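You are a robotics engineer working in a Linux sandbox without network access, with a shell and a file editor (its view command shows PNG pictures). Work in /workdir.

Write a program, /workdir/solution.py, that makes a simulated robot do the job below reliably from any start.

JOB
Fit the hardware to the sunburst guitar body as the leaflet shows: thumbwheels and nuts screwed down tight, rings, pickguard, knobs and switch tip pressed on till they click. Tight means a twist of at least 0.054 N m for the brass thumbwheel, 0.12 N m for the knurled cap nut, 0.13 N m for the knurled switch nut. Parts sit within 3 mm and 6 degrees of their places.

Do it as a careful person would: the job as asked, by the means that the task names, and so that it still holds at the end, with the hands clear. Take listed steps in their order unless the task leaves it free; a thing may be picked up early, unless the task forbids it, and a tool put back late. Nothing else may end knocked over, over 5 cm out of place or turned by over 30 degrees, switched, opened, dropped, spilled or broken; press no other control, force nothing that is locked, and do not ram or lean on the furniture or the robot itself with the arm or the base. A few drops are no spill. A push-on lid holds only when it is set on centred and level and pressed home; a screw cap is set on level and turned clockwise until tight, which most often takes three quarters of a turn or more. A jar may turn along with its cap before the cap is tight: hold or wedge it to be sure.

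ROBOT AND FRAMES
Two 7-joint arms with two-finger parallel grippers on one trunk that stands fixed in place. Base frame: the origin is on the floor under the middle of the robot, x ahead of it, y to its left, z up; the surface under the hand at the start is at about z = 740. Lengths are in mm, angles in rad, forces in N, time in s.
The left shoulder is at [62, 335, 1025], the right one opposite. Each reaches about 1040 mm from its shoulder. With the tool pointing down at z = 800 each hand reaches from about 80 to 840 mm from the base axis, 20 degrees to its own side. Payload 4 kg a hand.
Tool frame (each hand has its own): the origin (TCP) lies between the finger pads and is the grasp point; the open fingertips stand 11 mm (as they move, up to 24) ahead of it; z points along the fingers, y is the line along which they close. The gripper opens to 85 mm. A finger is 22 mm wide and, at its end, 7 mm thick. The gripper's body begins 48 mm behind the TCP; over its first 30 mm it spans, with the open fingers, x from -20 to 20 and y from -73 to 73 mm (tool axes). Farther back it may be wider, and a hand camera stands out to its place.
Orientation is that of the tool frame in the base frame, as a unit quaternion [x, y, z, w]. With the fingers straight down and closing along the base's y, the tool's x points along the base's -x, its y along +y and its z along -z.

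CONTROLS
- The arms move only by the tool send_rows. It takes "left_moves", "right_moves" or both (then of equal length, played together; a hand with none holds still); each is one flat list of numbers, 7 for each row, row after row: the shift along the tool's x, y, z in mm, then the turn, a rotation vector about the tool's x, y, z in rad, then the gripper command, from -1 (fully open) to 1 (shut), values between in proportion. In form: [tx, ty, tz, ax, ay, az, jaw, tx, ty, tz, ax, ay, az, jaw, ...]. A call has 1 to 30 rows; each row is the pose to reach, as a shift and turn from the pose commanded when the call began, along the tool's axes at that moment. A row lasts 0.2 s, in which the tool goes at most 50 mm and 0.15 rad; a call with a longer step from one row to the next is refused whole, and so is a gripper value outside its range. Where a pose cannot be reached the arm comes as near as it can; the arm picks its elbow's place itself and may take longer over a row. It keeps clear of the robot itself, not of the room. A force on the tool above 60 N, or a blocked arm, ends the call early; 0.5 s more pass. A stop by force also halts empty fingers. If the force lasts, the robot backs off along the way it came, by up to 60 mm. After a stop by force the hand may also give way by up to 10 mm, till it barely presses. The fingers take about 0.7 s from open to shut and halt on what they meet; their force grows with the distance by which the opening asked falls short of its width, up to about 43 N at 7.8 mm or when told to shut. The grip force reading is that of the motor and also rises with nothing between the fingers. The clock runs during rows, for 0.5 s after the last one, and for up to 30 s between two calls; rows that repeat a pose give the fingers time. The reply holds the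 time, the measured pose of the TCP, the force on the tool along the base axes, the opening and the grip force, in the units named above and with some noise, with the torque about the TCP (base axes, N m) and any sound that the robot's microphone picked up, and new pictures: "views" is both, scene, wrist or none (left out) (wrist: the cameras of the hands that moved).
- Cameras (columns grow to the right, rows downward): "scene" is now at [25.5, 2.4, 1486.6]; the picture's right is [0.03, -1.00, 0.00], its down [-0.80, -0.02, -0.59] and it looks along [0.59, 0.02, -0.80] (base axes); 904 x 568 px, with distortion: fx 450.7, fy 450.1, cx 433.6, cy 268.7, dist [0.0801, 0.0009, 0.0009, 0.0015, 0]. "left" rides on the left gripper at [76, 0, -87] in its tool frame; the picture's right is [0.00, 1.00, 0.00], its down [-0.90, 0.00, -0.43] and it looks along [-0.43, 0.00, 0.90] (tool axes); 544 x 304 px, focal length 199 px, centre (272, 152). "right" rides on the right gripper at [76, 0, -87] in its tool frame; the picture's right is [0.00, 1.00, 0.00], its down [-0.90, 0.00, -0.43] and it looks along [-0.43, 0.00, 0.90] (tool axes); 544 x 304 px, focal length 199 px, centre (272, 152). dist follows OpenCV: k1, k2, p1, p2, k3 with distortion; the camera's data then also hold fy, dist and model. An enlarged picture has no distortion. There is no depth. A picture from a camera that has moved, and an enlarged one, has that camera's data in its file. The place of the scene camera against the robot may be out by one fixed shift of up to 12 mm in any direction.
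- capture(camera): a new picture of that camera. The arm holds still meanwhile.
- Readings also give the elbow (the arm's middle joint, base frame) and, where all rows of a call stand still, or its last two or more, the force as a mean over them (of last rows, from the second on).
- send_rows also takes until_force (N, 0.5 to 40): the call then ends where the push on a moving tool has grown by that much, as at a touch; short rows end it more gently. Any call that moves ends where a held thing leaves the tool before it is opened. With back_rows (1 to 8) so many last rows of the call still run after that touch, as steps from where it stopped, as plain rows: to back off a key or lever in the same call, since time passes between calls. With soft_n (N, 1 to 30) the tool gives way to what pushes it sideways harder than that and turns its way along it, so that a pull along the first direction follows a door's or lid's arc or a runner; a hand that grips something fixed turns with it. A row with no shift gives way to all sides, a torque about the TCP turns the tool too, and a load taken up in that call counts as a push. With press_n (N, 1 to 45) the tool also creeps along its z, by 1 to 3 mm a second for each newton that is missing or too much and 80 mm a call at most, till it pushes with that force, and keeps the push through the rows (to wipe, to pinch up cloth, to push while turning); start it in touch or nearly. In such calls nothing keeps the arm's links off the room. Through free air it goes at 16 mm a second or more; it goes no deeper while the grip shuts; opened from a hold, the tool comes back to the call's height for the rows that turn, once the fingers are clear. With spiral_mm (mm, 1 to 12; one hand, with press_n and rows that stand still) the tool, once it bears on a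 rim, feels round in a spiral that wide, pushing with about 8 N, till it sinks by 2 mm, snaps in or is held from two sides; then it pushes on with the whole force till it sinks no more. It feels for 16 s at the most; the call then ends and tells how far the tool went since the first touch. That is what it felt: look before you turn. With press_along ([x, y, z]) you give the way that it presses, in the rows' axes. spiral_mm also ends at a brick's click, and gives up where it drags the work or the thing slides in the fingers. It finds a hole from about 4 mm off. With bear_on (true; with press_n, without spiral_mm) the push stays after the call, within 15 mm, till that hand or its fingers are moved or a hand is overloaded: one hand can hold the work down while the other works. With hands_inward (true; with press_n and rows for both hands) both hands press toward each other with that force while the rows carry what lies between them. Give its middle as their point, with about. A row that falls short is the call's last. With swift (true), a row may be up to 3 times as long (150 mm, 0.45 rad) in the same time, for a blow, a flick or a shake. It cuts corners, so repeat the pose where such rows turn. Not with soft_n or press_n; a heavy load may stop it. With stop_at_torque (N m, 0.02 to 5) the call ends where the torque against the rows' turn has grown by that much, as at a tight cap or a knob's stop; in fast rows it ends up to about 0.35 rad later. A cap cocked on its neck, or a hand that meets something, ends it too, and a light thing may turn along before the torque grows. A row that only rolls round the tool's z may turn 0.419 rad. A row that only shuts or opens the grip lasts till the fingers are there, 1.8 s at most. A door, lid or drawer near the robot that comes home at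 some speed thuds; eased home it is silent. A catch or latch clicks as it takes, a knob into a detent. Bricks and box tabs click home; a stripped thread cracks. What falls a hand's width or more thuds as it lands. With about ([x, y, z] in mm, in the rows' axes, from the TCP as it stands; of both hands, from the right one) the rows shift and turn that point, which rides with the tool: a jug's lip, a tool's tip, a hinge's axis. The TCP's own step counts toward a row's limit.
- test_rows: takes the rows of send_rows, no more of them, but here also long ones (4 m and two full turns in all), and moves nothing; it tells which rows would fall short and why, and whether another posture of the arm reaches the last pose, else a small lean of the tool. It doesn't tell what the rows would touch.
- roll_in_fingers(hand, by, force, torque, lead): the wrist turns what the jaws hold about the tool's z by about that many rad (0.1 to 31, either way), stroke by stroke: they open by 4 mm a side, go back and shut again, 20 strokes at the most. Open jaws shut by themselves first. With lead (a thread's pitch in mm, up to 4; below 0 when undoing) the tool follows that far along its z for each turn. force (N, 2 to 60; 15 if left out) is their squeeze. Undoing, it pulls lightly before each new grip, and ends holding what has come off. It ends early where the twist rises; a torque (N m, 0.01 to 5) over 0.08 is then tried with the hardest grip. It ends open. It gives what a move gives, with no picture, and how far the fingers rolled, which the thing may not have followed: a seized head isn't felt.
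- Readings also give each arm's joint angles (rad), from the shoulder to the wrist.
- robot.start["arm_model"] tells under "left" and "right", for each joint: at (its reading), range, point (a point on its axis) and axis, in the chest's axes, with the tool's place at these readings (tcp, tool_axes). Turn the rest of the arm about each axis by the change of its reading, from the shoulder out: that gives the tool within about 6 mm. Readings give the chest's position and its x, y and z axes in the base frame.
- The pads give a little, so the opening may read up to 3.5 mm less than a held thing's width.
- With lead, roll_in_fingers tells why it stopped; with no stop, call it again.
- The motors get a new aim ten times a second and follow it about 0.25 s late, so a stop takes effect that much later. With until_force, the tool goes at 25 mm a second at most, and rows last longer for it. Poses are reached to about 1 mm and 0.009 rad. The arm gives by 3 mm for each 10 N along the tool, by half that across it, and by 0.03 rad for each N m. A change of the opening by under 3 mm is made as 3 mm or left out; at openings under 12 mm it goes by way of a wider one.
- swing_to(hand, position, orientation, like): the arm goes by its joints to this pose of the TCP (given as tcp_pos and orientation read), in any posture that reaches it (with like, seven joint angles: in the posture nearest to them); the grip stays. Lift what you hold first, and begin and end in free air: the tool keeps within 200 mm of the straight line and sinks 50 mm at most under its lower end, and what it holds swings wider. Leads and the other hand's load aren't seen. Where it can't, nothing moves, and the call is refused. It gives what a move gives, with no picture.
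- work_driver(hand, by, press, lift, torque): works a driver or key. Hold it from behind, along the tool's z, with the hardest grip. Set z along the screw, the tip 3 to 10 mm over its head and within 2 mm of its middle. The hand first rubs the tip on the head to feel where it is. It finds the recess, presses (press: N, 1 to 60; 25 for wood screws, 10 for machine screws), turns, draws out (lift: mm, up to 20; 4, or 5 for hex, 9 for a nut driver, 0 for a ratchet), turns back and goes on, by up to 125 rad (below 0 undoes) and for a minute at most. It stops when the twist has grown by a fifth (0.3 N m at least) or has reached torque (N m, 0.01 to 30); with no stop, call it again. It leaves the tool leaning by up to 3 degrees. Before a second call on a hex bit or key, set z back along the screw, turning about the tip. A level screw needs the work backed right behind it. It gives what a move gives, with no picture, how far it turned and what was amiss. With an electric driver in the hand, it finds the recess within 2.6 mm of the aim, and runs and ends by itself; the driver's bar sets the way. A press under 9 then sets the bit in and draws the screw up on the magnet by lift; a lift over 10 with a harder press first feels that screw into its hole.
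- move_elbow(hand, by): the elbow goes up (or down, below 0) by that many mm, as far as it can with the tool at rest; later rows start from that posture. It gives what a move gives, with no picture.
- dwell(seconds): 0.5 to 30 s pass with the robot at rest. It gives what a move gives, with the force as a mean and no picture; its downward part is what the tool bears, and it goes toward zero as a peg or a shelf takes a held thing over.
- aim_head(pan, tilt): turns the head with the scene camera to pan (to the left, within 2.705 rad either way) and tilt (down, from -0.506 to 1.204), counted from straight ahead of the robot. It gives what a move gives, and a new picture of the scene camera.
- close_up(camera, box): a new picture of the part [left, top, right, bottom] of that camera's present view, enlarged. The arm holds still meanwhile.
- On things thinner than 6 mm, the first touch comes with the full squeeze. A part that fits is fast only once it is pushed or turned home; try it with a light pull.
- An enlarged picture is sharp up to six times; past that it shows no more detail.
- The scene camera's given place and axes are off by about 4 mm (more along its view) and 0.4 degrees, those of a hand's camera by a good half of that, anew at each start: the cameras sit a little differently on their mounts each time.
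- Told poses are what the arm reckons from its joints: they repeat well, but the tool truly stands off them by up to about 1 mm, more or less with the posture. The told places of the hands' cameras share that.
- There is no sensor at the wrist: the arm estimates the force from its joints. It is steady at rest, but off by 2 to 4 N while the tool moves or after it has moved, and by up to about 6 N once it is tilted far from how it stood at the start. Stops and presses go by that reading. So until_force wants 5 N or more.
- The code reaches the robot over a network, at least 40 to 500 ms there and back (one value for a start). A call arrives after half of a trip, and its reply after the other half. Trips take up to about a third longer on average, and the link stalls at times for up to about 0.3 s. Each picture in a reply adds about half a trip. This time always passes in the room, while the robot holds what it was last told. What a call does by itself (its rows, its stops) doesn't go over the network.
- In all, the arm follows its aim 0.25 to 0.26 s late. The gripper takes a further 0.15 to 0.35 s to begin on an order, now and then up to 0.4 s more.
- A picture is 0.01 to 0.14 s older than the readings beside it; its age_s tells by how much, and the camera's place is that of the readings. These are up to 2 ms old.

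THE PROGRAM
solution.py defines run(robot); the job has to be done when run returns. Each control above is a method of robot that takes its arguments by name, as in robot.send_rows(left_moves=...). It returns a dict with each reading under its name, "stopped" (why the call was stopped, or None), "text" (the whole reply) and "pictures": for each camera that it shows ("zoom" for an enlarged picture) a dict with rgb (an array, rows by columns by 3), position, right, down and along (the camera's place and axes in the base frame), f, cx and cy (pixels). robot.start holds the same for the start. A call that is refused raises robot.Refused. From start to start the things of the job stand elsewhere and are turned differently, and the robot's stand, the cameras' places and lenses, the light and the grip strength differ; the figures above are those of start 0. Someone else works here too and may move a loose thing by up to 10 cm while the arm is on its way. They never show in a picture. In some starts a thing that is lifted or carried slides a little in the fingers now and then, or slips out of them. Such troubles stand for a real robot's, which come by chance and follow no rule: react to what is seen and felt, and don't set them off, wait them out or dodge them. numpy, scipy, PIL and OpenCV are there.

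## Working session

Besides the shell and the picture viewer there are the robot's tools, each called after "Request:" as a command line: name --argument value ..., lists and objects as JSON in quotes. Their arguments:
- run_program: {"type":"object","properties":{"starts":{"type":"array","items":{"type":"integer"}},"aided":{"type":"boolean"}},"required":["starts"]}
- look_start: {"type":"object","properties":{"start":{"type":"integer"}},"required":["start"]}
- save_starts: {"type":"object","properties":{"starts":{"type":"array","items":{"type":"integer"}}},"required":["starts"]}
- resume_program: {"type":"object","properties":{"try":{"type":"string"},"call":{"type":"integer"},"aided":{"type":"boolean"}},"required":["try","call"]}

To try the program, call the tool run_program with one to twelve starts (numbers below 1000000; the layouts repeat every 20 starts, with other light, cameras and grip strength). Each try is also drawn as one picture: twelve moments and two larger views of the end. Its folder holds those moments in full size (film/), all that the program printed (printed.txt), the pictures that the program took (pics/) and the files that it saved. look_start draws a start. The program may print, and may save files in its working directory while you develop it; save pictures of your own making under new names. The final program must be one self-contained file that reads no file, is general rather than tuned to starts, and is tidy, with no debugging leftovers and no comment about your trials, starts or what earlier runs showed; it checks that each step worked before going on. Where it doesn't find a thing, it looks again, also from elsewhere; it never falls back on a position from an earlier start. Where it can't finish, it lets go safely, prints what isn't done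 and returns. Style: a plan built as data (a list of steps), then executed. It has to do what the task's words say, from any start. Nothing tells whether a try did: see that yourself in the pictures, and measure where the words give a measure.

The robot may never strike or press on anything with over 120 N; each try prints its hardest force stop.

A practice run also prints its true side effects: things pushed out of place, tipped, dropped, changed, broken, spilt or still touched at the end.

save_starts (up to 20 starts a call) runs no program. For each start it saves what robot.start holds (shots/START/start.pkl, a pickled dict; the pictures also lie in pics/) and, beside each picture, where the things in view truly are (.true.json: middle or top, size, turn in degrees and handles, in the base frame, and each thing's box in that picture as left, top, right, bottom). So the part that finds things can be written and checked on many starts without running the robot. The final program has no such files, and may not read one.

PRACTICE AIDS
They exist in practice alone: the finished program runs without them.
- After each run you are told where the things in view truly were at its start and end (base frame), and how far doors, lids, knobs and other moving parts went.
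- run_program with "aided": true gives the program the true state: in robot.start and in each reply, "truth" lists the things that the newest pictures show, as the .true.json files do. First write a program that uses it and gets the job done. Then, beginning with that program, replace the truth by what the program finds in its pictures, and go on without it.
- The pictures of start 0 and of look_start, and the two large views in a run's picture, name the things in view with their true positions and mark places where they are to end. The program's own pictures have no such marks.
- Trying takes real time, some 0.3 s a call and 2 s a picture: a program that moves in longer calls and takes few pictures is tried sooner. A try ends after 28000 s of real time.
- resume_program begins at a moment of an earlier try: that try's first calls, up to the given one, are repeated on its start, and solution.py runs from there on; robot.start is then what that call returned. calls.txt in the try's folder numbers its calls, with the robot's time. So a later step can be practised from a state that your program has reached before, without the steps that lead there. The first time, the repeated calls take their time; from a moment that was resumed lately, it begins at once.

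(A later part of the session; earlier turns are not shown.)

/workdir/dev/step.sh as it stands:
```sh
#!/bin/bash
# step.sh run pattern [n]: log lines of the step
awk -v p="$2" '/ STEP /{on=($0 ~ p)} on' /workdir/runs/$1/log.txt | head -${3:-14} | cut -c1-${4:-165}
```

Request:
run_program --starts '[40,29,30,34,36,37,38,39,47,51,52,41]'

```text
start 40: the program ran to its end; ended at 2175 s after 857 calls; force stops 0; side effects: none; picture: runs/031_start40/film.png
truly, at the start (base frame, mm): chrome pickup middle [799.0, 328.0, 752.0], turned 19.0 degrees; chrome pickup middle [433.0, 298.0, 760.0], turned -8.0 degrees; saddle bridge middle [666.0, -414.0, 754.0], turned 66.0 degrees; tailpiece bar middle [645.0, -316.0, 754.0], turned 47.0 degrees; switch washer middle [555.0, -276.0, 756.0], turned -90.0 degrees; pickup ring middle [497.0, 506.0, 748.0], turned -125.0 degrees; pickup ring middle [416.0, 410.0, 752.0], turned 101.0 degrees; black pickguard middle [676.0, 372.0, 757.0], turned -90.0 degrees; brass thumbwheel middle [495.0, -321.0, 757.0], turned -90.0 degrees; knurled cap nut middle [614.0, -249.0, 754.0], turned -97.0 degrees; brass thumbwheel middle [495.0, -266.0, 757.0], turned -90.0 degrees; knurled cap nut middle [525.0, -489.0, 746.0], turned -45.0 degrees; gold volume knob middle [409.0, -470.0, 748.0], turned 134.0 degrees; gold volume knob middle [388.0, -313.0, 753.0], turned -102.0 degrees; black tone knob middle [659.0, -470.0, 748.0], turned -1.0 degrees; knurled switch nut middle [555.0, -331.0, 758.0], turned -90.0 degrees
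truly, at the end (base frame, mm): chrome pickup middle [552.0, -48.0, 786.0], turned -90.0 degrees; chrome pickup middle [553.0, 47.0, 786.0], turned -90.0 degrees; saddle bridge middle [552.0, 101.0, 799.0], turned -90.0 degrees; tailpiece bar middle [553.0, 151.0, 793.0], turned 89.0 degrees; switch washer middle [637.0, -116.0, 786.0], turned -123.0 degrees; pickup ring middle [552.0, -47.0, 789.0], turned 89.0 degrees; pickup ring middle [552.0, 47.0, 789.0], turned 90.0 degrees; black pickguard middle [475.0, -46.0, 793.0], turned -90.0 degrees; knurled cap nut middle [512.0, 151.0, 805.0], turned -77.0 degrees; brass thumbwheel middle [515.0, 101.0, 790.0], turned -59.0 degrees; knurled cap nut middle [594.0, 151.0, 805.0], turned -43.0 degrees; gold volume knob middle [440.0, 122.0, 795.0], turned -159.0 degrees; gold volume knob middle [454.0, 65.0, 795.0], turned -106.0 degrees; black tone knob middle [452.0, 177.0, 795.0], turned 118.0 degrees; knurled switch nut middle [637.0, -116.0, 790.0], turned -93.0 degrees; switch tip middle [637.0, -116.0, 809.0], turned -106.0 degrees
cap nut: the cap nut is no longer where it was
pickup ring: the pickup ring slipped from the fingers

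start 29: the program ran to its end; ended at 2077 s after 641 calls; force stops 0; side effects: none; picture: runs/031_start29/film.png
truly, at the start (base frame, mm): chrome pickup middle [362.0, 421.0, 760.0], turned 144.0 degrees; chrome pickup middle [538.0, 382.0, 760.0], turned 0.0 degrees; saddle bridge middle [634.0, -365.0, 755.0], turned -9.0 degrees; tailpiece bar middle [757.0, -371.0, 746.0], turned -38.0 degrees; switch washer middle [510.0, -325.0, 756.0], turned -90.0 degrees; pickup ring middle [715.0, 251.0, 744.0], turned 33.0 degrees; pickup ring middle [466.0, 356.0, 752.0], turned -170.0 degrees; black pickguard middle [607.0, 339.0, 757.0], turned -92.0 degrees; brass thumbwheel middle [450.0, -370.0, 757.0], turned -90.0 degrees; knurled cap nut middle [341.0, -373.0, 749.0], turned -28.0 degrees; brass thumbwheel middle [450.0, -315.0, 757.0], turned -90.0 degrees; knurled cap nut middle [456.0, -503.0, 746.0], turned -161.0 degrees; gold volume knob middle [369.0, -518.0, 748.0], turned -130.0 degrees; gold volume knob middle [513.0, -434.0, 756.0], turned -75.0 degrees; black tone knob middle [506.0, -489.0, 748.0], turned 9.0 degrees; knurled switch nut middle [510.0, -380.0, 758.0], turned -90.0 degrees
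truly, at the end (base frame, mm): chrome pickup middle [362.0, 421.0, 760.0], turned 144.0 degrees; chrome pickup middle [538.0, 382.0, 760.0], turned 0.0 degrees; saddle bridge middle [500.0, 51.0, 799.0], turned 91.0 degrees; tailpiece bar middle [501.0, 100.0, 793.0], turned -89.0 degrees; switch washer middle [510.0, -325.0, 756.0], turned -90.0 degrees; pickup ring middle [715.0, 251.0, 744.0], turned 33.0 degrees; pickup ring middle [466.0, 356.0, 752.0], turned -170.0 degrees; black pickguard middle [607.0, 339.0, 757.0], turned -92.0 degrees; brass thumbwheel middle [538.0, 51.0, 790.0], turned -37.0 degrees; knurled cap nut middle [486.0, 4.0, 782.0], turned -75.0 degrees; brass thumbwheel middle [464.0, 50.0, 790.0], turned -44.0 degrees; knurled cap nut middle [459.0, 100.0, 805.0], turned -137.0 degrees; gold volume knob middle [369.0, -518.0, 748.0], turned -130.0 degrees; gold volume knob middle [513.0, -434.0, 756.0], turned -75.0 degrees; black tone knob middle [506.0, -489.0, 748.0], turned 9.0 degrees; knurled switch nut middle [510.0, -380.0, 758.0], turned -90.0 degrees
cap nut: the cap nut slipped from the fingers
cap nut: the cap nut could not be brought onto its seat
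cap nut: no way to take hold of the cap nut
cap nut: no way to take hold of the cap nut
cap nut: no way to take hold of the cap nut
cap nut: no way to take hold of the cap nut
cap nut: no way to take hold of the cap nut
cap nut: no way to take hold of the cap nut
cap nut: no way to take hold of the cap nut
cap nut: no way to take hold of the cap nut
cap nut: no way to take hold of the cap nut
cap nut: no way to take hold of the cap nut
cap nut: no way to take hold of the cap nut
cap nut: no way to take hold of the cap nut
cap nut: no way to take hold of the cap nut
cap nut: no way to take hold of the cap nut
cap nut: no way to take hold of the cap nut
cap nut: no way to take hold of the cap nut
Stopped: the cap nut could not be fitted. Not fitted: cap nut, pickup, pickup, pickup ring, pickup ring, pickguard, black knob, gold knob, gold knob, switch washer, switch nut, switch tip.

start 30: the program ran to its end; ended at 1881 s after 867 calls; force stops 0; side effects: none; picture: runs/031_start30/film.png
truly, at the start (base frame, mm): chrome pickup middle [318.0, 468.0, 760.0], turned -14.0 degrees; chrome pickup middle [390.0, 313.0, 760.0], turned -112.0 degrees; saddle bridge middle [530.0, -448.0, 751.0], turned 163.0 degrees; tailpiece bar middle [622.0, -360.0, 754.0], turned -158.0 degrees; switch washer middle [460.0, -275.0, 756.0], turned -90.0 degrees; pickup ring middle [672.0, 303.0, 744.0], turned -11.0 degrees; pickup ring middle [468.0, 423.0, 752.0], turned -134.0 degrees; black pickguard middle [565.0, 387.0, 757.0], turned -89.0 degrees; brass thumbwheel middle [400.0, -320.0, 757.0], turned -90.0 degrees; knurled cap nut middle [436.0, -222.0, 746.0], turned -25.0 degrees; brass thumbwheel middle [400.0, -265.0, 757.0], turned -90.0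 degrees; knurled cap nut middle [562.0, -287.0, 754.0], turned -128.0 degrees; gold volume knob middle [359.0, -363.0, 756.0], turned 85.0 degrees; gold volume knob middle [310.0, -443.0, 748.0], turned -69.0 degrees; black tone knob middle [277.0, -315.0, 748.0], turned 60.0 degrees; knurled switch nut middle [460.0, -330.0, 758.0], turned -90.0 degrees
truly, at the end (base frame, mm): chrome pickup middle [450.0, 44.0, 786.0], turned -91.0 degrees; chrome pickup middle [449.0, -50.0, 786.0], turned -91.0 degrees; saddle bridge middle [451.0, 99.0, 799.0], turned -91.0 degrees; tailpiece bar middle [452.0, 149.0, 793.0], turned -91.0 degrees; switch washer middle [534.0, -118.0, 786.0], turned -41.0 degrees; pickup ring middle [449.0, -49.0, 789.0], turned 89.0 degrees; pickup ring middle [450.0, 45.0, 789.0], turned 89.0 degrees; black pickguard middle [373.0, -47.0, 793.0], turned -90.0 degrees; brass thumbwheel middle [414.0, 99.0, 790.0], turned -43.0 degrees; knurled cap nut middle [493.0, 148.0, 805.0], turned 16.0 degrees; brass thumbwheel middle [488.0, 98.0, 790.0], turned -57.0 degrees; knurled cap nut middle [411.0, 149.0, 805.0], turned -101.0 degrees; gold volume knob middle [352.0, 64.0, 795.0], turned 143.0 degrees; gold volume knob middle [338.0, 120.0, 795.0], turned 93.0 degrees; black tone knob middle [351.0, 176.0, 795.0], turned 90.0 degrees; knurled switch nut middle [534.0, -119.0, 790.0], turned -101.0 degrees
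switch washer: the fingers closed to 18.7 mm, not on the switch washer
switch tip: the right arm fell short

start 34: the program ran to its end; ended at 1955 s after 804 calls; force stops 0; side effects: none; picture: runs/031_start34/film.png
truly, at the start (base frame, mm): chrome pickup middle [322.0, 418.0, 752.0], turned -169.0 degrees; chrome pickup middle [366.0, 320.0, 759.0], turned 88.0 degrees; saddle bridge middle [589.0, -298.0, 755.0], turned 12.0 degrees; tailpiece bar middle [697.0, -320.0, 746.0], turned 134.0 degrees; switch washer middle [460.0, -275.0, 756.0], turned -90.0 degrees; pickup ring middle [542.0, 489.0, 752.0], turned -97.0 degrees; pickup ring middle [518.0, 325.0, 752.0], turned -81.0 degrees; black pickguard middle [649.0, 387.0, 757.0], turned -91.0 degrees; brass thumbwheel middle [400.0, -320.0, 757.0], turned -90.0 degrees; knurled cap nut middle [622.0, -220.0, 746.0], turned -148.0 degrees; brass thumbwheel middle [400.0, -265.0, 757.0], turned -90.0 degrees; knurled cap nut middle [554.0, -387.0, 754.0], turned -167.0 degrees; gold volume knob middle [535.0, -443.0, 748.0], turned 23.0 degrees; gold volume knob middle [469.0, -456.0, 748.0], turned 137.0 degrees; black tone knob middle [259.0, -226.0, 748.0], turned -59.0 degrees; knurled switch nut middle [460.0, -330.0, 758.0], turned -90.0 degrees
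truly, at the end (base frame, mm): chrome pickup middle [453.0, 47.0, 786.0], turned 89.0 degrees; chrome pickup middle [452.0, -48.0, 786.0], turned 89.0 degrees; saddle bridge middle [452.0, 101.0, 799.0], turned 90.0 degrees; tailpiece bar middle [453.0, 150.0, 793.0], turned 90.0 degrees; switch washer middle [537.0, -116.0, 786.0], turned -30.0 degrees; pickup ring middle [452.0, -48.0, 789.0], turned 89.0 degrees; pickup ring middle [452.0, 46.0, 789.0], turned -91.0 degrees; black pickguard middle [376.0, -46.0, 793.0], turned -90.0 degrees; brass thumbwheel middle [415.0, 100.0, 790.0], turned -45.0 degrees; knurled cap nut middle [494.0, 150.0, 805.0], turned -137.0 degrees; brass thumbwheel middle [489.0, 100.0, 790.0], turned -58.0 degrees; knurled cap nut middle [412.0, 150.0, 805.0], turned -125.0 degrees; gold volume knob middle [340.0, 121.0, 795.0], turned 97.0 degrees; gold volume knob middle [354.0, 65.0, 795.0], turned -142.0 degrees; black tone knob middle [352.0, 177.0, 795.0], turned -8.0 degrees; knurled switch nut middle [537.0, -116.0, 790.0], turned -81.0 degrees
switch tip: the switch tip slipped from the fingers

start 36: the program ran to its end; ended at 1878 s after 799 calls; force stops 0; side effects: none; picture: runs/031_start36/film.png
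truly, at the start (base frame, mm): chrome pickup middle [400.0, 402.0, 752.0], turned 101.0 degrees; chrome pickup middle [422.0, 282.0, 760.0], turned -166.0 degrees; saddle bridge middle [746.0, -420.0, 752.0], turned 74.0 degrees; tailpiece bar middle [494.0, -581.0, 746.0], turned -46.0 degrees; switch washer middle [560.0, -375.0, 756.0], turned -90.0 degrees; pickup ring middle [576.0, 404.0, 744.0], turned -96.0 degrees; pickup ring middle [798.0, 246.0, 744.0], turned -39.0 degrees; black pickguard middle [676.0, 272.0, 757.0], turned -90.0 degrees; brass thumbwheel middle [500.0, -420.0, 757.0], turned -90.0 degrees; knurled cap nut middle [741.0, -333.0, 746.0], turned 51.0 degrees; brass thumbwheel middle [500.0, -365.0, 757.0], turned -90.0 degrees; knurled cap nut middle [657.0, -478.0, 754.0], turned 60.0 degrees; gold volume knob middle [411.0, -317.0, 753.0], turned 2.0 degrees; gold volume knob middle [368.0, -470.0, 748.0], turned -171.0 degrees; black tone knob middle [606.0, -443.0, 756.0], turned -105.0 degrees; knurled switch nut middle [560.0, -430.0, 758.0], turned -90.0 degrees
truly, at the end (base frame, mm): chrome pickup middle [552.0, -149.0, 786.0], turned 91.0 degrees; chrome pickup middle [550.0, -55.0, 786.0], turned 91.0 degrees; saddle bridge middle [549.0, 0.0, 799.0], turned 91.0 degrees; tailpiece bar middle [548.0, 50.0, 793.0], turned 91.0 degrees; switch washer middle [639.0, -215.0, 786.0], turned -54.0 degrees; pickup ring middle [550.0, -54.0, 789.0], turned -89.0 degrees; pickup ring middle [551.0, -148.0, 789.0], turned -90.0 degrees; black pickguard middle [475.0, -149.0, 793.0], turned -89.0 degrees; brass thumbwheel middle [586.0, 0.0, 790.0], turned -52.0 degrees; knurled cap nut middle [589.0, 50.0, 805.0], turned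 53.0 degrees; brass thumbwheel middle [512.0, -1.0, 790.0], turned -50.0 degrees; knurled cap nut middle [507.0, 49.0, 805.0], turned 69.0 degrees; gold volume knob middle [435.0, 18.0, 795.0], turned -158.0 degrees; gold volume knob middle [451.0, -38.0, 795.0], turned -93.0 degrees; black tone knob middle [447.0, 74.0, 795.0], turned -106.0 degrees; knurled switch nut middle [638.0, -215.0, 790.0], turned -79.0 degrees

start 37: the program ran to its end; ended at 2139 s after 812 calls; force stops 0; side effects: none; picture: runs/031_start37/film.png
truly, at the start (base frame, mm): chrome pickup middle [602.0, 300.0, 760.0], turned -15.0 degrees; chrome pickup middle [513.0, 274.0, 760.0], turned 0.0 degrees; saddle bridge middle [689.0, -372.0, 747.0], turned 86.0 degrees; tailpiece bar middle [747.0, -560.0, 754.0], turned 77.0 degrees; switch washer middle [669.0, -429.0, 756.0], turned -91.0 degrees; pickup ring middle [703.0, 341.0, 750.0], turned 14.0 degrees; pickup ring middle [658.0, 125.0, 751.0], turned 87.0 degrees; black pickguard middle [780.0, 224.0, 757.0], turned -89.0 degrees; brass thumbwheel middle [608.0, -473.0, 757.0], turned -91.0 degrees; knurled cap nut middle [826.0, -451.0, 754.0], turned -17.0 degrees; brass thumbwheel middle [609.0, -418.0, 757.0], turned -91.0 degrees; knurled cap nut middle [734.0, -421.0, 754.0], turned -72.0 degrees; gold volume knob middle [570.0, -536.0, 756.0], turned -14.0 degrees; gold volume knob middle [664.0, -628.0, 748.0], turned -49.0 degrees; black tone knob middle [485.0, -421.0, 748.0], turned -50.0 degrees; knurled switch nut middle [668.0, -484.0, 758.0], turned -91.0 degrees
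truly, at the end (base frame, mm): chrome pickup middle [652.0, -103.0, 786.0], turned -90.0 degrees; chrome pickup middle [653.0, -197.0, 786.0], turned -90.0 degrees; saddle bridge middle [651.0, -50.0, 799.0], turned 90.0 degrees; tailpiece bar middle [651.0, 1.0, 793.0], turned 90.0 degrees; switch washer middle [738.0, -265.0, 786.0], turned -74.0 degrees; pickup ring middle [652.0, -103.0, 789.0], turned -90.0 degrees; pickup ring middle [652.0, -197.0, 789.0], turned -91.0 degrees; black pickguard middle [576.0, -197.0, 793.0], turned -90.0 degrees; brass thumbwheel middle [688.0, -49.0, 790.0], turned -67.0 degrees; knurled cap nut middle [692.0, 1.0, 805.0], turned 40.0 degrees; brass thumbwheel middle [614.0, -50.0, 790.0], turned -37.0 degrees; knurled cap nut middle [610.0, 0.0, 805.0], turned -69.0 degrees; gold volume knob middle [554.0, -86.0, 795.0], turned 32.0 degrees; gold volume knob middle [538.0, -30.0, 795.0], turned -3.0 degrees; black tone knob middle [550.0, 26.0, 795.0], turned -51.0 degrees; knurled switch nut middle [738.0, -265.0, 790.0], turned -95.0 degrees

start 38: the program ran to its end; ended at 2206 s after 818 calls; force stops 0; side effects: none; picture: runs/031_start38/film.png
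truly, at the start (base frame, mm): chrome pickup middle [470.0, 506.0, 752.0], turned -85.0 degrees; chrome pickup middle [491.0, 301.0, 760.0], turned -73.0 degrees; saddle bridge middle [485.0, -476.0, 747.0], turned 31.0 degrees; tailpiece bar middle [735.0, -390.0, 752.0], turned 68.0 degrees; switch washer middle [560.0, -275.0, 756.0], turned -90.0 degrees; pickup ring middle [784.0, 319.0, 744.0], turned 146.0 degrees; pickup ring middle [588.0, 348.0, 752.0], turned 90.0 degrees; black pickguard middle [676.0, 372.0, 757.0], turned -90.0 degrees; brass thumbwheel middle [500.0, -320.0, 757.0], turned -90.0 degrees; knurled cap nut middle [605.0, -368.0, 754.0], turned 177.0 degrees; brass thumbwheel middle [500.0, -265.0, 757.0], turned -90.0 degrees; knurled cap nut middle [818.0, -241.0, 746.0], turned 111.0 degrees; gold volume knob middle [600.0, -451.0, 748.0], turned -21.0 degrees; gold volume knob middle [369.0, -333.0, 748.0], turned 139.0 degrees; black tone knob middle [425.0, -452.0, 748.0], turned -110.0 degrees; knurled switch nut middle [560.0, -330.0, 758.0], turned -90.0 degrees
truly, at the end (base frame, mm): chrome pickup middle [552.0, 46.0, 786.0], turned -91.0 degrees; chrome pickup middle [551.0, -48.0, 786.0], turned -90.0 degrees; saddle bridge middle [552.0, 100.0, 799.0], turned 90.0 degrees; tailpiece bar middle [552.0, 149.0, 793.0], turned 90.0 degrees; switch washer middle [637.0, -117.0, 786.0], turned -74.0 degrees; pickup ring middle [551.0, -48.0, 789.0], turned -90.0 degrees; pickup ring middle [551.0, 46.0, 789.0], turned 90.0 degrees; black pickguard middle [475.0, -47.0, 793.0], turned -90.0 degrees; brass thumbwheel middle [589.0, 99.0, 790.0], turned -41.0 degrees; knurled cap nut middle [511.0, 150.0, 805.0], turned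 -143.0 degrees; brass thumbwheel middle [515.0, 100.0, 790.0], turned -45.0 degrees; knurled cap nut middle [593.0, 149.0, 805.0], turned 12.0 degrees; gold volume knob middle [439.0, 120.0, 795.0], turned 52.0 degrees; gold volume knob middle [453.0, 64.0, 795.0], turned -103.0 degrees; black tone knob middle [451.0, 176.0, 795.0], turned -37.0 degrees; knurled switch nut middle [636.0, -117.0, 790.0], turned -93.0 degrees
pickup: the pickup slipped from the fingers

start 39: the program ran to its end; ended at 1819 s after 818 calls; force stops 0; side effects: none; picture: runs/031_start39/film.png
truly, at the start (base frame, mm): chrome pickup middle [462.0, 507.0, 752.0], turned 119.0 degrees; chrome pickup middle [471.0, 348.0, 760.0], turned 162.0 degrees; saddle bridge middle [463.0, -219.0, 747.0], turned -88.0 degrees; tailpiece bar middle [692.0, -331.0, 754.0], turned -169.0 degrees; switch washer middle [560.0, -275.0, 756.0], turned -90.0 degrees; pickup ring middle [586.0, 399.0, 752.0], turned -43.0 degrees; pickup ring middle [575.0, 302.0, 752.0], turned -74.0 degrees; black pickguard middle [676.0, 372.0, 757.0], turned -90.0 degrees; brass thumbwheel middle [500.0, -320.0, 757.0], turned -90.0 degrees; knurled cap nut middle [458.0, -478.0, 746.0], turned -180.0 degrees; brass thumbwheel middle [500.0, -265.0, 757.0], turned -90.0 degrees; knurled cap nut middle [606.0, -392.0, 754.0], turned 150.0 degrees; gold volume knob middle [387.0, -335.0, 748.0], turned -85.0 degrees; gold volume knob middle [682.0, -450.0, 748.0], turned -13.0 degrees; black tone knob middle [375.0, -232.0, 748.0], turned -133.0 degrees; knurled switch nut middle [560.0, -330.0, 758.0], turned -90.0 degrees
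truly, at the end (base frame, mm): chrome pickup middle [552.0, -47.0, 786.0], turned 90.0 degrees; chrome pickup middle [552.0, 46.0, 786.0], turned 90.0 degrees; saddle bridge middle [551.0, 100.0, 799.0], turned -90.0 degrees; tailpiece bar middle [551.0, 150.0, 793.0], turned -90.0 degrees; switch washer middle [639.0, -115.0, 786.0], turned -91.0 degrees; pickup ring middle [552.0, -47.0, 789.0], turned -90.0 degrees; pickup ring middle [552.0, 47.0, 789.0], turned -90.0 degrees; black pickguard middle [476.0, -47.0, 793.0], turned -89.0 degrees; brass thumbwheel middle [588.0, 101.0, 790.0], turned -36.0 degrees; knurled cap nut middle [592.0, 151.0, 805.0], turned 107.0 degrees; brass thumbwheel middle [514.0, 100.0, 790.0], turned -43.0 degrees; knurled cap nut middle [510.0, 150.0, 805.0], turned 177.0 degrees; gold volume knob middle [454.0, 64.0, 795.0], turned -38.0 degrees; gold volume knob middle [438.0, 120.0, 795.0], turned 47.0 degrees; black tone knob middle [450.0, 176.0, 795.0], turned -104.0 degrees; knurled switch nut middle [638.0, -115.0, 790.0], turned -64.0 degrees
pickup: the pickup slipped from the fingers

start 47: the program ran to its end; ended at 2278 s after 877 calls; force stops 0; side effects: none; picture: runs/031_start47/film.png
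truly, at the start (base frame, mm): chrome pickup middle [491.0, 478.0, 760.0], turned 46.0 degrees; chrome pickup middle [543.0, 302.0, 760.0], turned -23.0 degrees; saddle bridge middle [697.0, -384.0, 755.0], turned 5.0 degrees; tailpiece bar middle [883.0, -219.0, 746.0], turned -89.0 degrees; switch washer middle [660.0, -275.0, 756.0], turned -90.0 degrees; pickup ring middle [663.0, 461.0, 752.0], turned 37.0 degrees; pickup ring middle [647.0, 337.0, 752.0], turned -92.0 degrees; black pickguard middle [759.0, 375.0, 757.0], turned -92.0 degrees; brass thumbwheel middle [600.0, -320.0, 757.0], turned -90.0 degrees; knurled cap nut middle [486.0, -385.0, 746.0], turned -117.0 degrees; brass thumbwheel middle [600.0, -265.0, 757.0], turned -90.0 degrees; knurled cap nut middle [918.0, -297.0, 746.0], turned 4.0 degrees; gold volume knob middle [470.0, -333.0, 748.0], turned 160.0 degrees; gold volume knob middle [632.0, -434.0, 748.0], turned -162.0 degrees; black tone knob middle [502.0, -483.0, 748.0], turned 76.0 degrees; knurled switch nut middle [660.0, -330.0, 758.0], turned -90.0 degrees
truly, at the end (base frame, mm): chrome pickup middle [651.0, 46.0, 786.0], turned -91.0 degrees; chrome pickup middle [650.0, -48.0, 786.0], turned -91.0 degrees; saddle bridge middle [652.0, 100.0, 799.0], turned -90.0 degrees; tailpiece bar middle [652.0, 149.0, 793.0], turned -91.0 degrees; switch washer middle [735.0, -118.0, 786.0], turned -74.0 degrees; pickup ring middle [650.0, -48.0, 789.0], turned 89.0 degrees; pickup ring middle [651.0, 46.0, 789.0], turned -91.0 degrees; black pickguard middle [574.0, -47.0, 793.0], turned -91.0 degrees; brass thumbwheel middle [688.0, 99.0, 790.0], turned -171.0 degrees; knurled cap nut middle [611.0, 150.0, 805.0], turned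 114.0 degrees; brass thumbwheel middle [614.0, 100.0, 790.0], turned -61.0 degrees; knurled cap nut middle [693.0, 149.0, 805.0], turned 2.0 degrees; gold volume knob middle [553.0, 65.0, 795.0], turned 128.0 degrees; gold volume knob middle [539.0, 121.0, 795.0], turned -117.0 degrees; black tone knob middle [551.0, 177.0, 795.0], turned 132.0 degrees; knurled switch nut middle [735.0, -117.0, 790.0], turned -66.0 degrees
tailpiece: the tailpiece is no longer where it was
bridge: the bridge slipped from the fingers
pickup ring: the pickup ring slipped from the fingers

start 51: the program ran to its end; ended at 1909 s after 824 calls; force stops 0; side effects: none; picture: runs/031_start51/film.png
truly, at the start (base frame, mm): chrome pickup middle [299.0, 487.0, 757.0], turned 64.0 degrees; chrome pickup middle [370.0, 373.0, 760.0], turned 5.0 degrees; saddle bridge middle [466.0, -448.0, 747.0], turned 104.0 degrees; tailpiece bar middle [587.0, -362.0, 754.0], turned -1.0 degrees; switch washer middle [460.0, -275.0, 756.0], turned -90.0 degrees; pickup ring middle [460.0, 503.0, 749.0], turned 5.0 degrees; pickup ring middle [459.0, 304.0, 752.0], turned -107.0 degrees; black pickguard middle [576.0, 372.0, 757.0], turned -90.0 degrees; brass thumbwheel middle [400.0, -320.0, 757.0], turned -90.0 degrees; knurled cap nut middle [346.0, -482.0, 746.0], turned -77.0 degrees; brass thumbwheel middle [400.0, -265.0, 757.0], turned -90.0 degrees; knurled cap nut middle [684.0, -329.0, 746.0], turned 45.0 degrees; gold volume knob middle [301.0, -274.0, 756.0], turned 75.0 degrees; gold volume knob middle [266.0, -97.0, 748.0], turned -121.0 degrees; black tone knob middle [388.0, -465.0, 748.0], turned -15.0 degrees; knurled switch nut middle [460.0, -330.0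, 758.0], turned -90.0 degrees
truly, at the end (base frame, mm): chrome pickup middle [452.0, -48.0, 786.0], turned -90.0 degrees; chrome pickup middle [452.0, 46.0, 786.0], turned -90.0 degrees; saddle bridge middle [452.0, 100.0, 799.0], turned -90.0 degrees; tailpiece bar middle [452.0, 149.0, 793.0], turned 90.0 degrees; switch washer middle [537.0, -116.0, 786.0], turned -65.0 degrees; pickup ring middle [451.0, -48.0, 789.0], turned -90.0 degrees; pickup ring middle [452.0, 46.0, 789.0], turned -91.0 degrees; black pickguard middle [375.0, -47.0, 793.0], turned -91.0 degrees; brass thumbwheel middle [415.0, 100.0, 790.0], turned -45.0 degrees; knurled cap nut middle [411.0, 150.0, 805.0], turned 53.0 degrees; brass thumbwheel middle [489.0, 99.0, 790.0], turned -58.0 degrees; knurled cap nut middle [493.0, 149.0, 805.0], turned -4.0 degrees; gold volume knob middle [354.0, 64.0, 795.0], turned 107.0 degrees; gold volume knob middle [339.0, 120.0, 795.0], turned -107.0 degrees; black tone knob middle [352.0, 176.0, 795.0], turned 60.0 degrees; knurled switch nut middle [537.0, -117.0, 790.0], turned -81.0 degrees

start 52: the program ran to its end; ended at 1880 s after 790 calls; force stops 0; side effects: none; picture: runs/031_start52/film.png
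truly, at the start (base frame, mm): chrome pickup middle [372.0, 315.0, 760.0], turned -15.0 degrees; chrome pickup middle [450.0, 416.0, 752.0], turned -27.0 degrees; saddle bridge middle [711.0, -478.0, 747.0], turned -171.0 degrees; tailpiece bar middle [638.0, -460.0, 754.0], turned 48.0 degrees; switch washer middle [510.0, -375.0, 756.0], turned -90.0 degrees; pickup ring middle [358.0, 200.0, 752.0], turned 111.0 degrees; pickup ring middle [495.0, 201.0, 752.0], turned 41.0 degrees; black pickguard middle [626.0, 272.0, 757.0], turned -90.0 degrees; brass thumbwheel middle [450.0, -420.0, 757.0], turned -90.0 degrees; knurled cap nut middle [372.0, -321.0, 746.0], turned -109.0 degrees; brass thumbwheel middle [450.0, -365.0, 757.0], turned -90.0 degrees; knurled cap nut middle [653.0, -396.0, 754.0], turned -69.0 degrees; gold volume knob middle [529.0, -564.0, 748.0], turned 121.0 degrees; gold volume knob middle [310.0, -196.0, 748.0], turned 156.0 degrees; black tone knob middle [429.0, -555.0, 748.0], turned -16.0 degrees; knurled switch nut middle [510.0, -430.0, 758.0], turned -90.0 degrees
truly, at the end (base frame, mm): chrome pickup middle [501.0, -56.0, 786.0], turned -90.0 degrees; chrome pickup middle [501.0, -150.0, 786.0], turned -90.0 degrees; saddle bridge middle [501.0, -2.0, 799.0], turned -90.0 degrees; tailpiece bar middle [500.0, 49.0, 793.0], turned 90.0 degrees; switch washer middle [587.0, -218.0, 786.0], turned -45.0 degrees; pickup ring middle [501.0, -55.0, 789.0], turned 90.0 degrees; pickup ring middle [501.0, -149.0, 789.0], turned -90.0 degrees; black pickguard middle [425.0, -149.0, 793.0], turned -90.0 degrees; brass thumbwheel middle [538.0, -1.0, 790.0], turned -50.0 degrees; knurled cap nut middle [541.0, 49.0, 805.0], turned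 -63.0 degrees; brass thumbwheel middle [464.0, -1.0, 790.0], turned -51.0 degrees; knurled cap nut middle [459.0, 49.0, 805.0], turned -50.0 degrees; gold volume knob middle [387.0, 18.0, 795.0], turned -149.0 degrees; gold volume knob middle [403.0, -38.0, 795.0], turned 171.0 degrees; black tone knob middle [399.0, 74.0, 795.0], turned 80.0 degrees; knurled switch nut middle [587.0, -217.0, 790.0], turned -79.0 degrees

start 41: the program ran to its end; ended at 2186 s after 890 calls; force stops 0; side effects: none; picture: runs/031_start41/film.png
truly, at the start (base frame, mm): chrome pickup middle [486.0, 269.0, 760.0], turned -88.0 degrees; chrome pickup middle [488.0, 151.0, 760.0], turned 92.0 degrees; saddle bridge middle [651.0, -500.0, 755.0], turned -179.0 degrees; tailpiece bar middle [812.0, -436.0, 750.0], turned -103.0 degrees; switch washer middle [610.0, -425.0, 756.0], turned -90.0 degrees; pickup ring middle [624.0, 277.0, 752.0], turned 2.0 degrees; pickup ring middle [603.0, 182.0, 752.0], turned -88.0 degrees; black pickguard middle [713.0, 227.0, 757.0], turned -88.0 degrees; brass thumbwheel middle [550.0, -470.0, 757.0], turned -90.0 degrees; knurled cap nut middle [456.0, -420.0, 754.0], turned 160.0 degrees; brass thumbwheel middle [550.0, -415.0, 757.0], turned -90.0 degrees; knurled cap nut middle [576.0, -636.0, 746.0], turned 59.0 degrees; gold volume knob middle [499.0, -511.0, 756.0], turned -167.0 degrees; gold volume knob middle [713.0, -399.0, 756.0], turned 101.0 degrees; black tone knob middle [692.0, -582.0, 748.0], turned -67.0 degrees; knurled switch nut middle [610.0, -480.0, 758.0], turned -90.0 degrees
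truly, at the end (base frame, mm): chrome pickup middle [602.0, -104.0, 786.0], turned -89.0 degrees; chrome pickup middle [603.0, -198.0, 786.0], turned -90.0 degrees; saddle bridge middle [601.0, -50.0, 799.0], turned -89.0 degrees; tailpiece bar middle [600.0, 0.0, 793.0], turned -91.0 degrees; switch washer middle [689.0, -264.0, 786.0], turned -70.0 degrees; pickup ring middle [602.0, -198.0, 789.0], turned -89.0 degrees; pickup ring middle [601.0, -104.0, 789.0], turned -90.0 degrees; black pickguard middle [526.0, -197.0, 793.0], turned -89.0 degrees; brass thumbwheel middle [638.0, -49.0, 790.0], turned -50.0 degrees; knurled cap nut middle [560.0, 0.0, 805.0], turned 178.0 degrees; brass thumbwheel middle [564.0, -50.0, 790.0], turned -51.0 degrees; knurled cap nut middle [642.0, 1.0, 805.0], turned 99.0 degrees; gold volume knob middle [503.0, -86.0, 795.0], turned -120.0 degrees; gold volume knob middle [488.0, -30.0, 795.0], turned 144.0 degrees; black tone knob middle [500.0, 26.0, 795.0], turned -22.0 degrees; knurled switch nut middle [689.0, -265.0, 790.0], turned -79.0 degrees
```

```bash
cd /workdir/dev; tail -qn1 ../runs/031_*/log.txt; ./step.sh 031_start47 "thumbwheel" 40 200; awk '/ STEP /{n++} n==6' ../runs/031_start29/log.txt | head -48 | cut -c1-210
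```

```text
[641 2077s] END left 12 real 3795
[867 1881s] END left 0 real 3108
[804 1955s] END left 0 real 3165
[799 1878s] END left 0 real 3097
[812 2139s] END left 0 real 3428
[818 2206s] END left 0 real 3375
[818 1819s] END left 0 real 3300
[857 2175s] END left 0 real 3333
[890 2186s] END left 0 real 3518
[877 2278s] END left 0 real 3599
[824 1909s] END left 0 real 3044
[790 1880s] END left 0 real 3225
[22 61s] STEP thumbwheel (-37, 101) real 77
[31 78s]    locate thumbwheel [ 599.9 -265.2  755.2] t0 off [ 1. -2. -0.] sup 0.59 1s
[31 78s]    plan direct right cost 0.14 w 18/4 tips [ 0.  -0.  -3.5] pitch 0 pick tilt 0 2s
[34 85s]    pick shift [-0.21  0.13  0.  ] turn [-0.  0. -0.] sup 0.68
[43 103s]    sight_seat shift [ 0.01 -0.06  0.84] turn [-0.  0.  0.] sup 0.52
[44 103s]    refit_held d [ 0.12 -0.05 -0.  ] turn [0. 0. 0.] sup 0.74 0s
[49 115s]     r until7 [615.9 100.9 814.3] F [0.5, -0.1, -0.9] w 18.80 el 1170 
[56 125s]    inspect shift [-0.25 -0.43  4.94] turn [-0.2  0.  -0. ] sup 0.65
[76 267s]     r stop_0.22 [615.2 101.2 812.8] F [-1.4, -1.1, -1.2] w 17.60 el 1151 ['stop 7 : the torque grew by the amount asked; the commanded ']
[83 278s]    inspect shift [-0.26  0.16  0.09] turn [ 0.1  0.2 -0. ] sup 0.74
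[83 278s] STEP thumbwheel (37, 101) real 405
[87 284s]    locate thumbwheel [ 599.4 -320.1  755.2] t0 off [ 1. -1. -0.] sup 0.84 1s
[87 284s]    plan direct right cost 0.45 w 18/4 tips [ 0.   1.  -2.6] pitch 12 pick tilt 12 0s
[90 291s]    pick shift [ 0.31  0.18 -0.08] turn [ 0.  0. -0.] sup 0.78
[99 309s]    sight_seat shift [ 0.03 -0.04  0.85] turn [ 0. -0.  0.] sup 0.60
[100 309s]    refit_held d [-0.07 -0.09 -0.  ] turn [ 0. -0. -0.] sup 0.67 0s
[105 321s]     r until7 [686.6  98.9 815.6] F [-0.3, -0.1, -1.1] w 17.60 el 1184 
[112 336s]    inspect shift [-0.29 -0.45  4.33] turn [ 0.1 -0.  -0. ] sup 0.72
[132 467s]     l stop_0.22 [689.5 100.4 812.1] F [-0.7, 0.6, -2.0] w 18.80 el 1183 ['stop 3 : the torque grew by the amount asked; the commanded ']
[139 477s]    inspect shift [-0.34 -0.23 -0.07] turn [ 0.1 -0.  -0. ] sup 0.78
[418 1158s] STEP cap nut (41, 151) real 2001
[422 1163s]    locate cap nut [491.5   5.6 781.1] t91 off [ 0.  0. -1.] sup 0.50 7s
[426 1177s]    locate cap nut [491.3   5.6 781.5] t91 off [-0.  0. -1.] sup 0.50 18s
[426 1177s]    locate switch washer [487.4  -1.3 784.9] t0 off [ 2. -5.  4.] sup 0.13 0s
[426 1177s]    locate switch nut [485.1   5.3 775.2] t6 off [-0.  1. -4.] sup 0.30 0s
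[426 1177s] !! TROUBLE no way to take hold of the cap nut
[433 1220s]    follow_body shift [-0.39 -0.32  0.14] turn [-0.  -0.   0.2] sup 0.77
[437 1224s]    locate cap nut [491.2   5.5 780.7] t90 off [-0.  0. -1.] sup 0.66 7s
[441 1238s]    locate cap nut [491.2   5.3 780.8] t91 off [-0. -0. -1.] sup 0.61 13s
[441 1238s] !! TROUBLE no way to take hold of the cap nut
[448 1281s]    follow_body shift [-0.09 -0.3  -0.48] turn [-0.   0.  -0.1] sup 0.73
[452 1286s]    locate cap nut [491.    5.6 781.3] t90 off [-0.  0. -1.] sup 0.57 7s
[456 1300s]    locate cap nut [491.2   5.6 781.4] t90 off [ 0. -0. -1.] sup 0.56 16s
[456 1300s] !! TROUBLE no way to take hold of the cap nut
[463 1342s]    follow_body shift [0.24 0.25 0.18] turn [-0.  -0.   0.1] sup 0.77
[467 1347s]    locate cap nut [491.2   5.3 780.9] t90 off [ 0. -0. -1.] sup 0.62 7s
[471 1361s]    locate cap nut [491.1   5.4 781. ] t90 off [-0.  0. -1.] sup 0.60 14s
[471 1361s] !! TROUBLE no way to take hold of the cap nut
[478 1404s]    follow_body shift [-0.07  0.11 -0.16] turn [-0.   0.  -0.1] sup 0.75
[482 1408s]    locate cap nut [491.2   5.6 781.1] t89 off [ 0.  0. -1.] sup 0.57 8s
[486 1422s]    locate cap nut [491.2   5.6 780.9] t90 off [ 0.  0. -1.] sup 0.54 14s
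[486 1422s] !! TROUBLE no way to take hold of the cap nut
[493 1465s]    follow_body shift [0.02 0.04 0.25] turn [-0.  -0.   0.1] sup 0.77
[497 1469s]    locate cap nut [491.6   5.4 781.6] t89 off [ 0. -0. -0.] sup 0.72 7s
[501 1483s]    locate cap nut [491.4   5.3 781.6] t90 off [-0.  0. -1.] sup 0.57 11s
[501 1483s] !! TROUBLE no way to take hold of the cap nut
[508 1526s]    follow_body shift [-0.03  0.13 -0.06] turn [-0.   0.  -0.1] sup 0.75
[512 1531s]    locate cap nut [491.3   5.3 781.9] t89 off [ 0. -0. -0.] sup 0.56 6s
[516 1544s]    locate cap nut [491.3   5.3 781.3] t90 off [-0. -0. -1.] sup 0.58 13s
[516 1544s] !! TROUBLE no way to take hold of the cap nut
[523 1586s]    follow_body shift [-0.18 -0.04  0.15] turn [-0.  -0.   0.1] sup 0.78
[527 1591s]    locate cap nut [491.3   5.1 781. ] t90 off [ 0. -0. -1.] sup 0.74 6s
[531 1604s]    locate cap nut [491.4   4.9 781.3] t91 off [ 0. -0. -1.] sup 0.61 13s
[531 1604s] !! TROUBLE no way to take hold of the cap nut
[538 1647s]    follow_body shift [ 0.02 -0.01  0.32] turn [-0.   0.  -0.1] sup 0.75
[542 1652s]    locate cap nut [491.3   5.2 781.6] t89 off [ 0.  0. -0.] sup 0.65 6s
[546 1665s]    locate cap nut [491.3   5.2 781.3] t90 off [-0.  0. -1.] sup 0.57 12s
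[546 1665s] !! TROUBLE no way to take hold of the cap nut
[553 1707s]    follow_body shift [-0.01 -0.17  0.2 ] turn [-0.  -0.   0.1] sup 0.77
[557 1712s]    locate cap nut [483.4  10.  780.9] t88 off [-1.  1. -1.] sup 0.44 6s
[561 1726s]    locate cap nut [491.1   5.4 781.5] t89 off [ 0. -0. -1.] sup 0.57 14s
[561 1726s] !! TROUBLE no way to take hold of the cap nut
[568 1768s]    follow_body shift [0.01 0.13 0.02] turn [-0.   0.  -0.1] sup 0.76
[572 1773s]    locate cap nut [491.    5.8 780.8] t89 off [-0.  0. -1.] sup 0.60 6s
[576 1786s]    locate cap nut [491.1   5.6 780.9] t89 off [ 0. -0. -1.] sup 0.51 13s
[576 1786s] !! TROUBLE no way to take hold of the cap nut
[585 1833s]    follow_body shift [-0.06 -0.52  0.18] turn [-0.  -0.   0.1] sup 0.76
[589 1837s]    locate cap nut [491.4   5.1 780.8] t90 off [ 0. -1. -1.] sup 0.63 6s
```

```bash
cd /workdir/dev; awk '/ STEP /{n++} n==5' ../runs/031_start29/log.txt | cut -c1-230; echo; ./step.sh 031_start30 "washer" 20 200;  ./step.sh 031_start30 "tip" 30 230
```

```text
[208 585s] STEP cap nut (-41, 151) real 1000
[215 596s]    locate cap nut [ 343.9 -373.7  744.1] t35 off [ 1. -0.  3.] sup 0.65 3s
[215 596s]    plan direct left cost 0.87 w 16/4 tips [0.  4.9 4.2] pitch 6 pick tilt 29 2s
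[220 612s]    pick shift [ 1.51 -0.59 -0.17] turn [ 0.1 -0.   0. ] sup 0.60
[226 627s]     l  [486.4  37.4 870.9] F [-1.2, 0.0, 1.0] w 0.00 el 1342 ['stop 13 : the held thing left the tool; the commanded pose i']
[226 627s] !! TROUBLE the cap nut slipped from the fingers
[233 640s]    follow_body shift [-0.05  0.06  0.27] turn [-0.  -0.   0.2] sup 0.74
[236 645s]    spot_parts cap n[-25  56] 1s
[241 656s]    locate cap nut [487.5   6.8 775. ] t20 off [10. -1.  1.] sup 0.46 6s
[245 669s]    locate cap nut [487.6  -0.6 776. ] t17 off [ 5. -4.  2.] sup 0.43 13s
[245 669s]    locate switch washer [483.9  -2.3 774.1] t0 off [ 1. -7. -5.] sup 0.19 0s
[245 669s]    locate switch nut [487.1   6.2 774. ] t0 off [ 5.  1. -3.] sup 0.31 0s
[245 669s]    plan direct left cost 1.05 w 16/2 tips [0.  4.6 3. ] pitch 12 pick tilt 6 5s
[248 693s]    pick shift [ 1.3   0.3  -0.06] turn [-0.  0.  0.] sup 0.39
[257 709s]    sight_seat shift [ 0.6   0.72 -0.94] turn [ 0. -0.  0.] sup 0.57
[258 709s]    refit_held d [-0.05  0.61 -0.  ] turn [-0. -0. -0.] sup 0.33 0s
[263 718s]     l until7 [467.   94.  836.2] F [0.1, 0.4, -0.2] w 18.00 el 1265 ['stop 5 : the force on the tool changed by as much as was ask']
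[264 730s]     l press9 [472.2 102.8 829.7] F [-0.8, -0.2, 0.0] w 17.60 el 1265 ['the left : [5.0, 8.8, -6.0]', 'stop 8 : it sank and bears again, or is held from two sides;']
[270 738s]    sight_seat shift [ 0.21 -0.59 -0.31] turn [-0. -0. -0.] sup 0.52
[271 738s]    refit_held d [ 0.01  0.18 -0.  ] turn [ 0. -0. -0.] sup 0.35 0s
[276 747s]     l until7 [466.7  94.  834.3] F [0.6, -1.6, -0.4] w 17.60 el 1268 ['stop 6 : the force on the tool changed by as much as was ask']
[277 762s]     l press9 [477.9 108.3 825.1] F [0.9, -0.2, 1.7] w 17.60 el 1264 ['the left : [11.1, 14.4, -9.2]', 'stop 8 : it sank and bears again, or is held from two sides;']
[283 770s]    sight_seat shift [ 0.19  0.02 -0.28] turn [ 0. -0. -0.] sup 0.60
[284 770s]    refit_held d [-0.09 -0.25 -0.  ] turn [-0. -0. -0.] sup 0.37 0s
[289 779s]     l until7 [467.3  93.4 834.1] F [-0.4, -1.5, 0.6] w 17.60 el 1274 ['stop 6 : the force on the tool changed by as much as was ask']
[290 790s]     l press9 [474.6  98.3 828.9] F [0.3, -0.4, -0.5] w 12.00 el 1272 ['the left : [7.2, 4.9, -5.1]', 'stop 8 : it sank and bears again, or is held from two sides;']
[292 794s] !! TROUBLE the cap nut could not be brought onto its seat
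[295 798s]    refit_held d [0.34 2.01 0.  ] turn [ 0.  0. -0.] sup 0.33 0s
[297 804s]     l until6 [489.    0.9 804.3] F [-0.2, -1.4, -0.5] w 12.00 el 1244 ['stop 14 : the force on the tool changed by as much as was as']
[307 824s]    follow_body shift [-1.07 -0.42  0.28] turn [-0. -0.  0.] sup 0.72
[311 829s]    inspect shift [-3.47  1.57 -1.4 ] turn [ 0.1 -0.1  0. ] sup 0.23
[315 833s]    follow_body shift [-0.06  0.12  0.15] turn [-0. -0. -0.] sup 0.74
[319 840s]    inspect shift [ 2.8   3.16 -1.9 ] turn [0.1 0.  0. ] sup 0.23
[323 844s]    locate cap nut [464.1 100.3 809.2] t91 off [ 4.  7. -2.] sup 0.16 6s
[327 857s]    locate cap nut [458.  99. 785.] t0 off [ -2.  -1. -20.] sup 0.00 11s
[331 872s]    locate cap nut [485.5  10.3 782.9] t87 off [-0.  3.  1.] sup 0.55 6s
[335 885s]    locate cap nut [491.5   5.3 781.8] t90 off [-2.  1. -0.] sup 0.59 11s
[335 885s] !! TROUBLE no way to take hold of the cap nut
[342 928s]    follow_body shift [-0.03  0.2   0.04] turn [-0. -0. -0.] sup 0.77
[346 933s]    inspect shift [ 1.69  3.65 -0.15] turn [-0.1 -0.1 -0. ] sup 0.23
[350 938s]    follow_body shift [ 0.05 -0.42  0.39] turn [-0. -0. -0.] sup 0.78
[354 944s]    inspect shift [ 2.88  3.17 -1.23] turn [0. 0. 0.] sup 0.19
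[358 949s]    locate cap nut [460.8  99.9 801. ] t180 off [  1.   1. -16.] sup 0.00 6s
[362 961s]    locate cap nut [469.3 108.8 804.7] t106 off [ 9. 15. -8.] sup 0.12 10s
[366 978s]    locate cap nut [ 456.4 -503.4  739.9] t0 off [ 1.  1. -0.] sup 0.61 2s
[366 978s]    plan direct right cost 0.12 w 16/4 tips [ 0.  -0.   2.5] pitch 0 pick tilt 0 0s
[369 984s]    pick shift [-0.35  0.22  0.05] turn [-0.   0.1  0. ] sup 0.69
[378 1002s]    sight_seat shift [0.16 0.36 0.29] turn [ 0. -0.  0.] sup 0.53
[379 1002s]    refit_held d [-0.11 -0.3   0.  ] turn [-0. -0. -0.] sup 0.71 0s
[384 1012s]     r until7 [459.8  99.7 832.4] F [-0.8, -0.5, 0.9] w 16.00 el 1299 ['stop 9 : the force on the tool changed by as much as was ask']
[385 1019s]     r press9 [458.9  98.9 831.9] F [-2.5, -0.9, 0.9] w 15.60 el 1303 ['the right : [-0.9, -0.7, -0.4]', 'stop 8 : it sank and bears again, or is held from two sides;']
[392 1029s]    inspect shift [-0.64 -0.79  5.47] turn [-0.1 -0.1 -0. ] sup 0.76
[411 1149s]     r stop_0.22 [458.8  99.7 827.1] F [-0.7, 0.3, -0.1] w 16.40 el 1216 ['stop 2 : the torque grew by the amount asked; the commanded ']
[418 1158s]    inspect shift [-0.76 -0.45 -0.35] turn [-0.1 -0.3 -0. ] sup 0.81

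[650 1389s] STEP switch washer (85.8, -115) real 2260
[657 1398s]    locate switch washer [ 460.3 -274.6  757.1] t2 off [ 0. -1.  2.] sup 0.74 1s
[657 1398s]    plan direct right cost 0.09 w 34/4 tips [ 0.  -0.  -2.8] pitch 0 pick tilt 2 1s
[660 1403s]    pick shift [-0.15  0.24 -0.12] turn [0. 0. 0.] sup 0.74
[663 1409s] !! TROUBLE the fingers closed to 18.7 mm, not on the switch washer
[670 1422s]    follow_body shift [-1.1  -1.25 -0.11] turn [ 0.  -0.   0.1] sup 0.78
[676 1432s]    locate switch washer [ 456.2 -275.   755.2] t0 off [-4. -0. -2.] sup 0.58 1s
[676 1432s]    plan direct right cost 0.07 w 34/4 tips [ 0.  -0.  -2.8] pitch 0 pick tilt 0 0s
[679 1437s]    pick shift [-0.2  -0.04  0.08] turn [ 0.  0. -0.] sup 0.71
[688 1451s]    sight_seat shift [0.71 0.99 0.46] turn [-0.  0. -0.] sup 0.50
[689 1451s]    refit_held d [ 0.23 -0.36  0.  ] turn [-0. -0. -0.] sup 0.59 0s
[694 1463s]     r until7 [ 539.8 -114.   810.3] F [0.3, -0.2, -1.1] w 33.50 el 1325 
[701 1471s]    inspect shift [ 0.32 -0.44 -0.63] turn [-0.1 -0.2 -0. ] sup 0.60
[771 1678s] STEP switch tip (85.8, -115) real 2774
[780 1691s]    locate switch tip [ 501.5 -348.8  751.7] t79 off [-2. -2. -3.] sup 0.42 2s
[784 1698s]    locate switch tip [ 501.4 -348.2  753.4] t87 off [-1. -0. -3.] sup 0.39 3s
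[784 1698s]    plan direct right cost 2.03 w 12/4 tips [-0.  -3.3  2.8] pitch 45 pick tilt 42 5s
[787 1713s]    pick shift [-0.35 -0.12  0.24] turn [-0.1  0.1 -0. ] sup 0.50
[794 1731s]     r  [ 482.5 -233.7  834.4] F [-1.1, -0.4, 0.4] w 11.30 el 1402 ['right hand OOR: row 7 (row 7: joint 5, 7 at its end (1 is at the shoulder); short by 4.0 mm and 0.122 rad)']
[794 1731s] !! TROUBLE the right arm fell short
[803 1749s]    refit_held d [ 0.11 -0.55  0.  ] turn [0. 0. 0.] sup 0.49 0s
[805 1754s]     r until6 [ 492.6 -365.3  774.8] F [1.1, -1.5, 0.7] w 11.30 el 1283 ['stop 13 : the force on the tool changed by as much as was as']
[813 1768s]    follow_body shift [-1.16 -0.14  0.38] turn [ 0.  -0.  -0.2] sup 0.70
[817 1773s]    locate switch tip [ 501.7 -347.7  753.1] t85 off [ 0.  0. -0.] sup 0.55 3s
[821 1782s]    locate switch tip [ 501.7 -347.8  753.1] t85 off [ 0.  0. -0.] sup 0.43 4s
[821 1782s]    plan direct right cost 1.92 w 12/4 tips [-0.  -5.4  4.8] pitch 35 pick tilt 50 4s
[825 1798s]    pick shift [-0.29 -1.17  0.15] turn [-0.1  0.1 -0. ] sup 0.67
[835 1818s]    sight_seat shift [ 0.32 -0.31  0.99] turn [-0. -0. -0.] sup 0.53
[836 1818s]    refit_held d [ 0.28 -0.52 -0.  ] turn [0.  0.1 0. ] sup 0.56 0s
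[841 1826s]     r until7 [ 539.8 -136.1  833.1] F [1.2, -1.2, 0.5] w 10.90 el 1152 ['stop 11 : the force on the tool changed by as much as was as']
[842 1839s]     r press9 [ 537.1 -137.9  828.3] F [2.2, -0.9, -2.1] w 10.90 el 1162 ['the right : [-2.7, -2.0, -4.5]', 'heard: snap', 'stop 8 : it sank and bears again, or is held from two sides;']
[849 1848s]    inspect shift [-0.8  -1.33  0.34] turn [ 0.5 -0.2  0. ] sup 0.67
[855 1862s]     r until30 [ 534.4 -118.5  841. ] F [0.3, -0.1, 3.4] w 0.00 el 1259 ['stop 27 : the force on the tool changed by as much as was as']
[861 1870s]    inspect shift [-1.19 -1.03 -0.55] turn [0.2 0.  0. ] sup 0.64
[867 1881s] END left 0 real 3108
```

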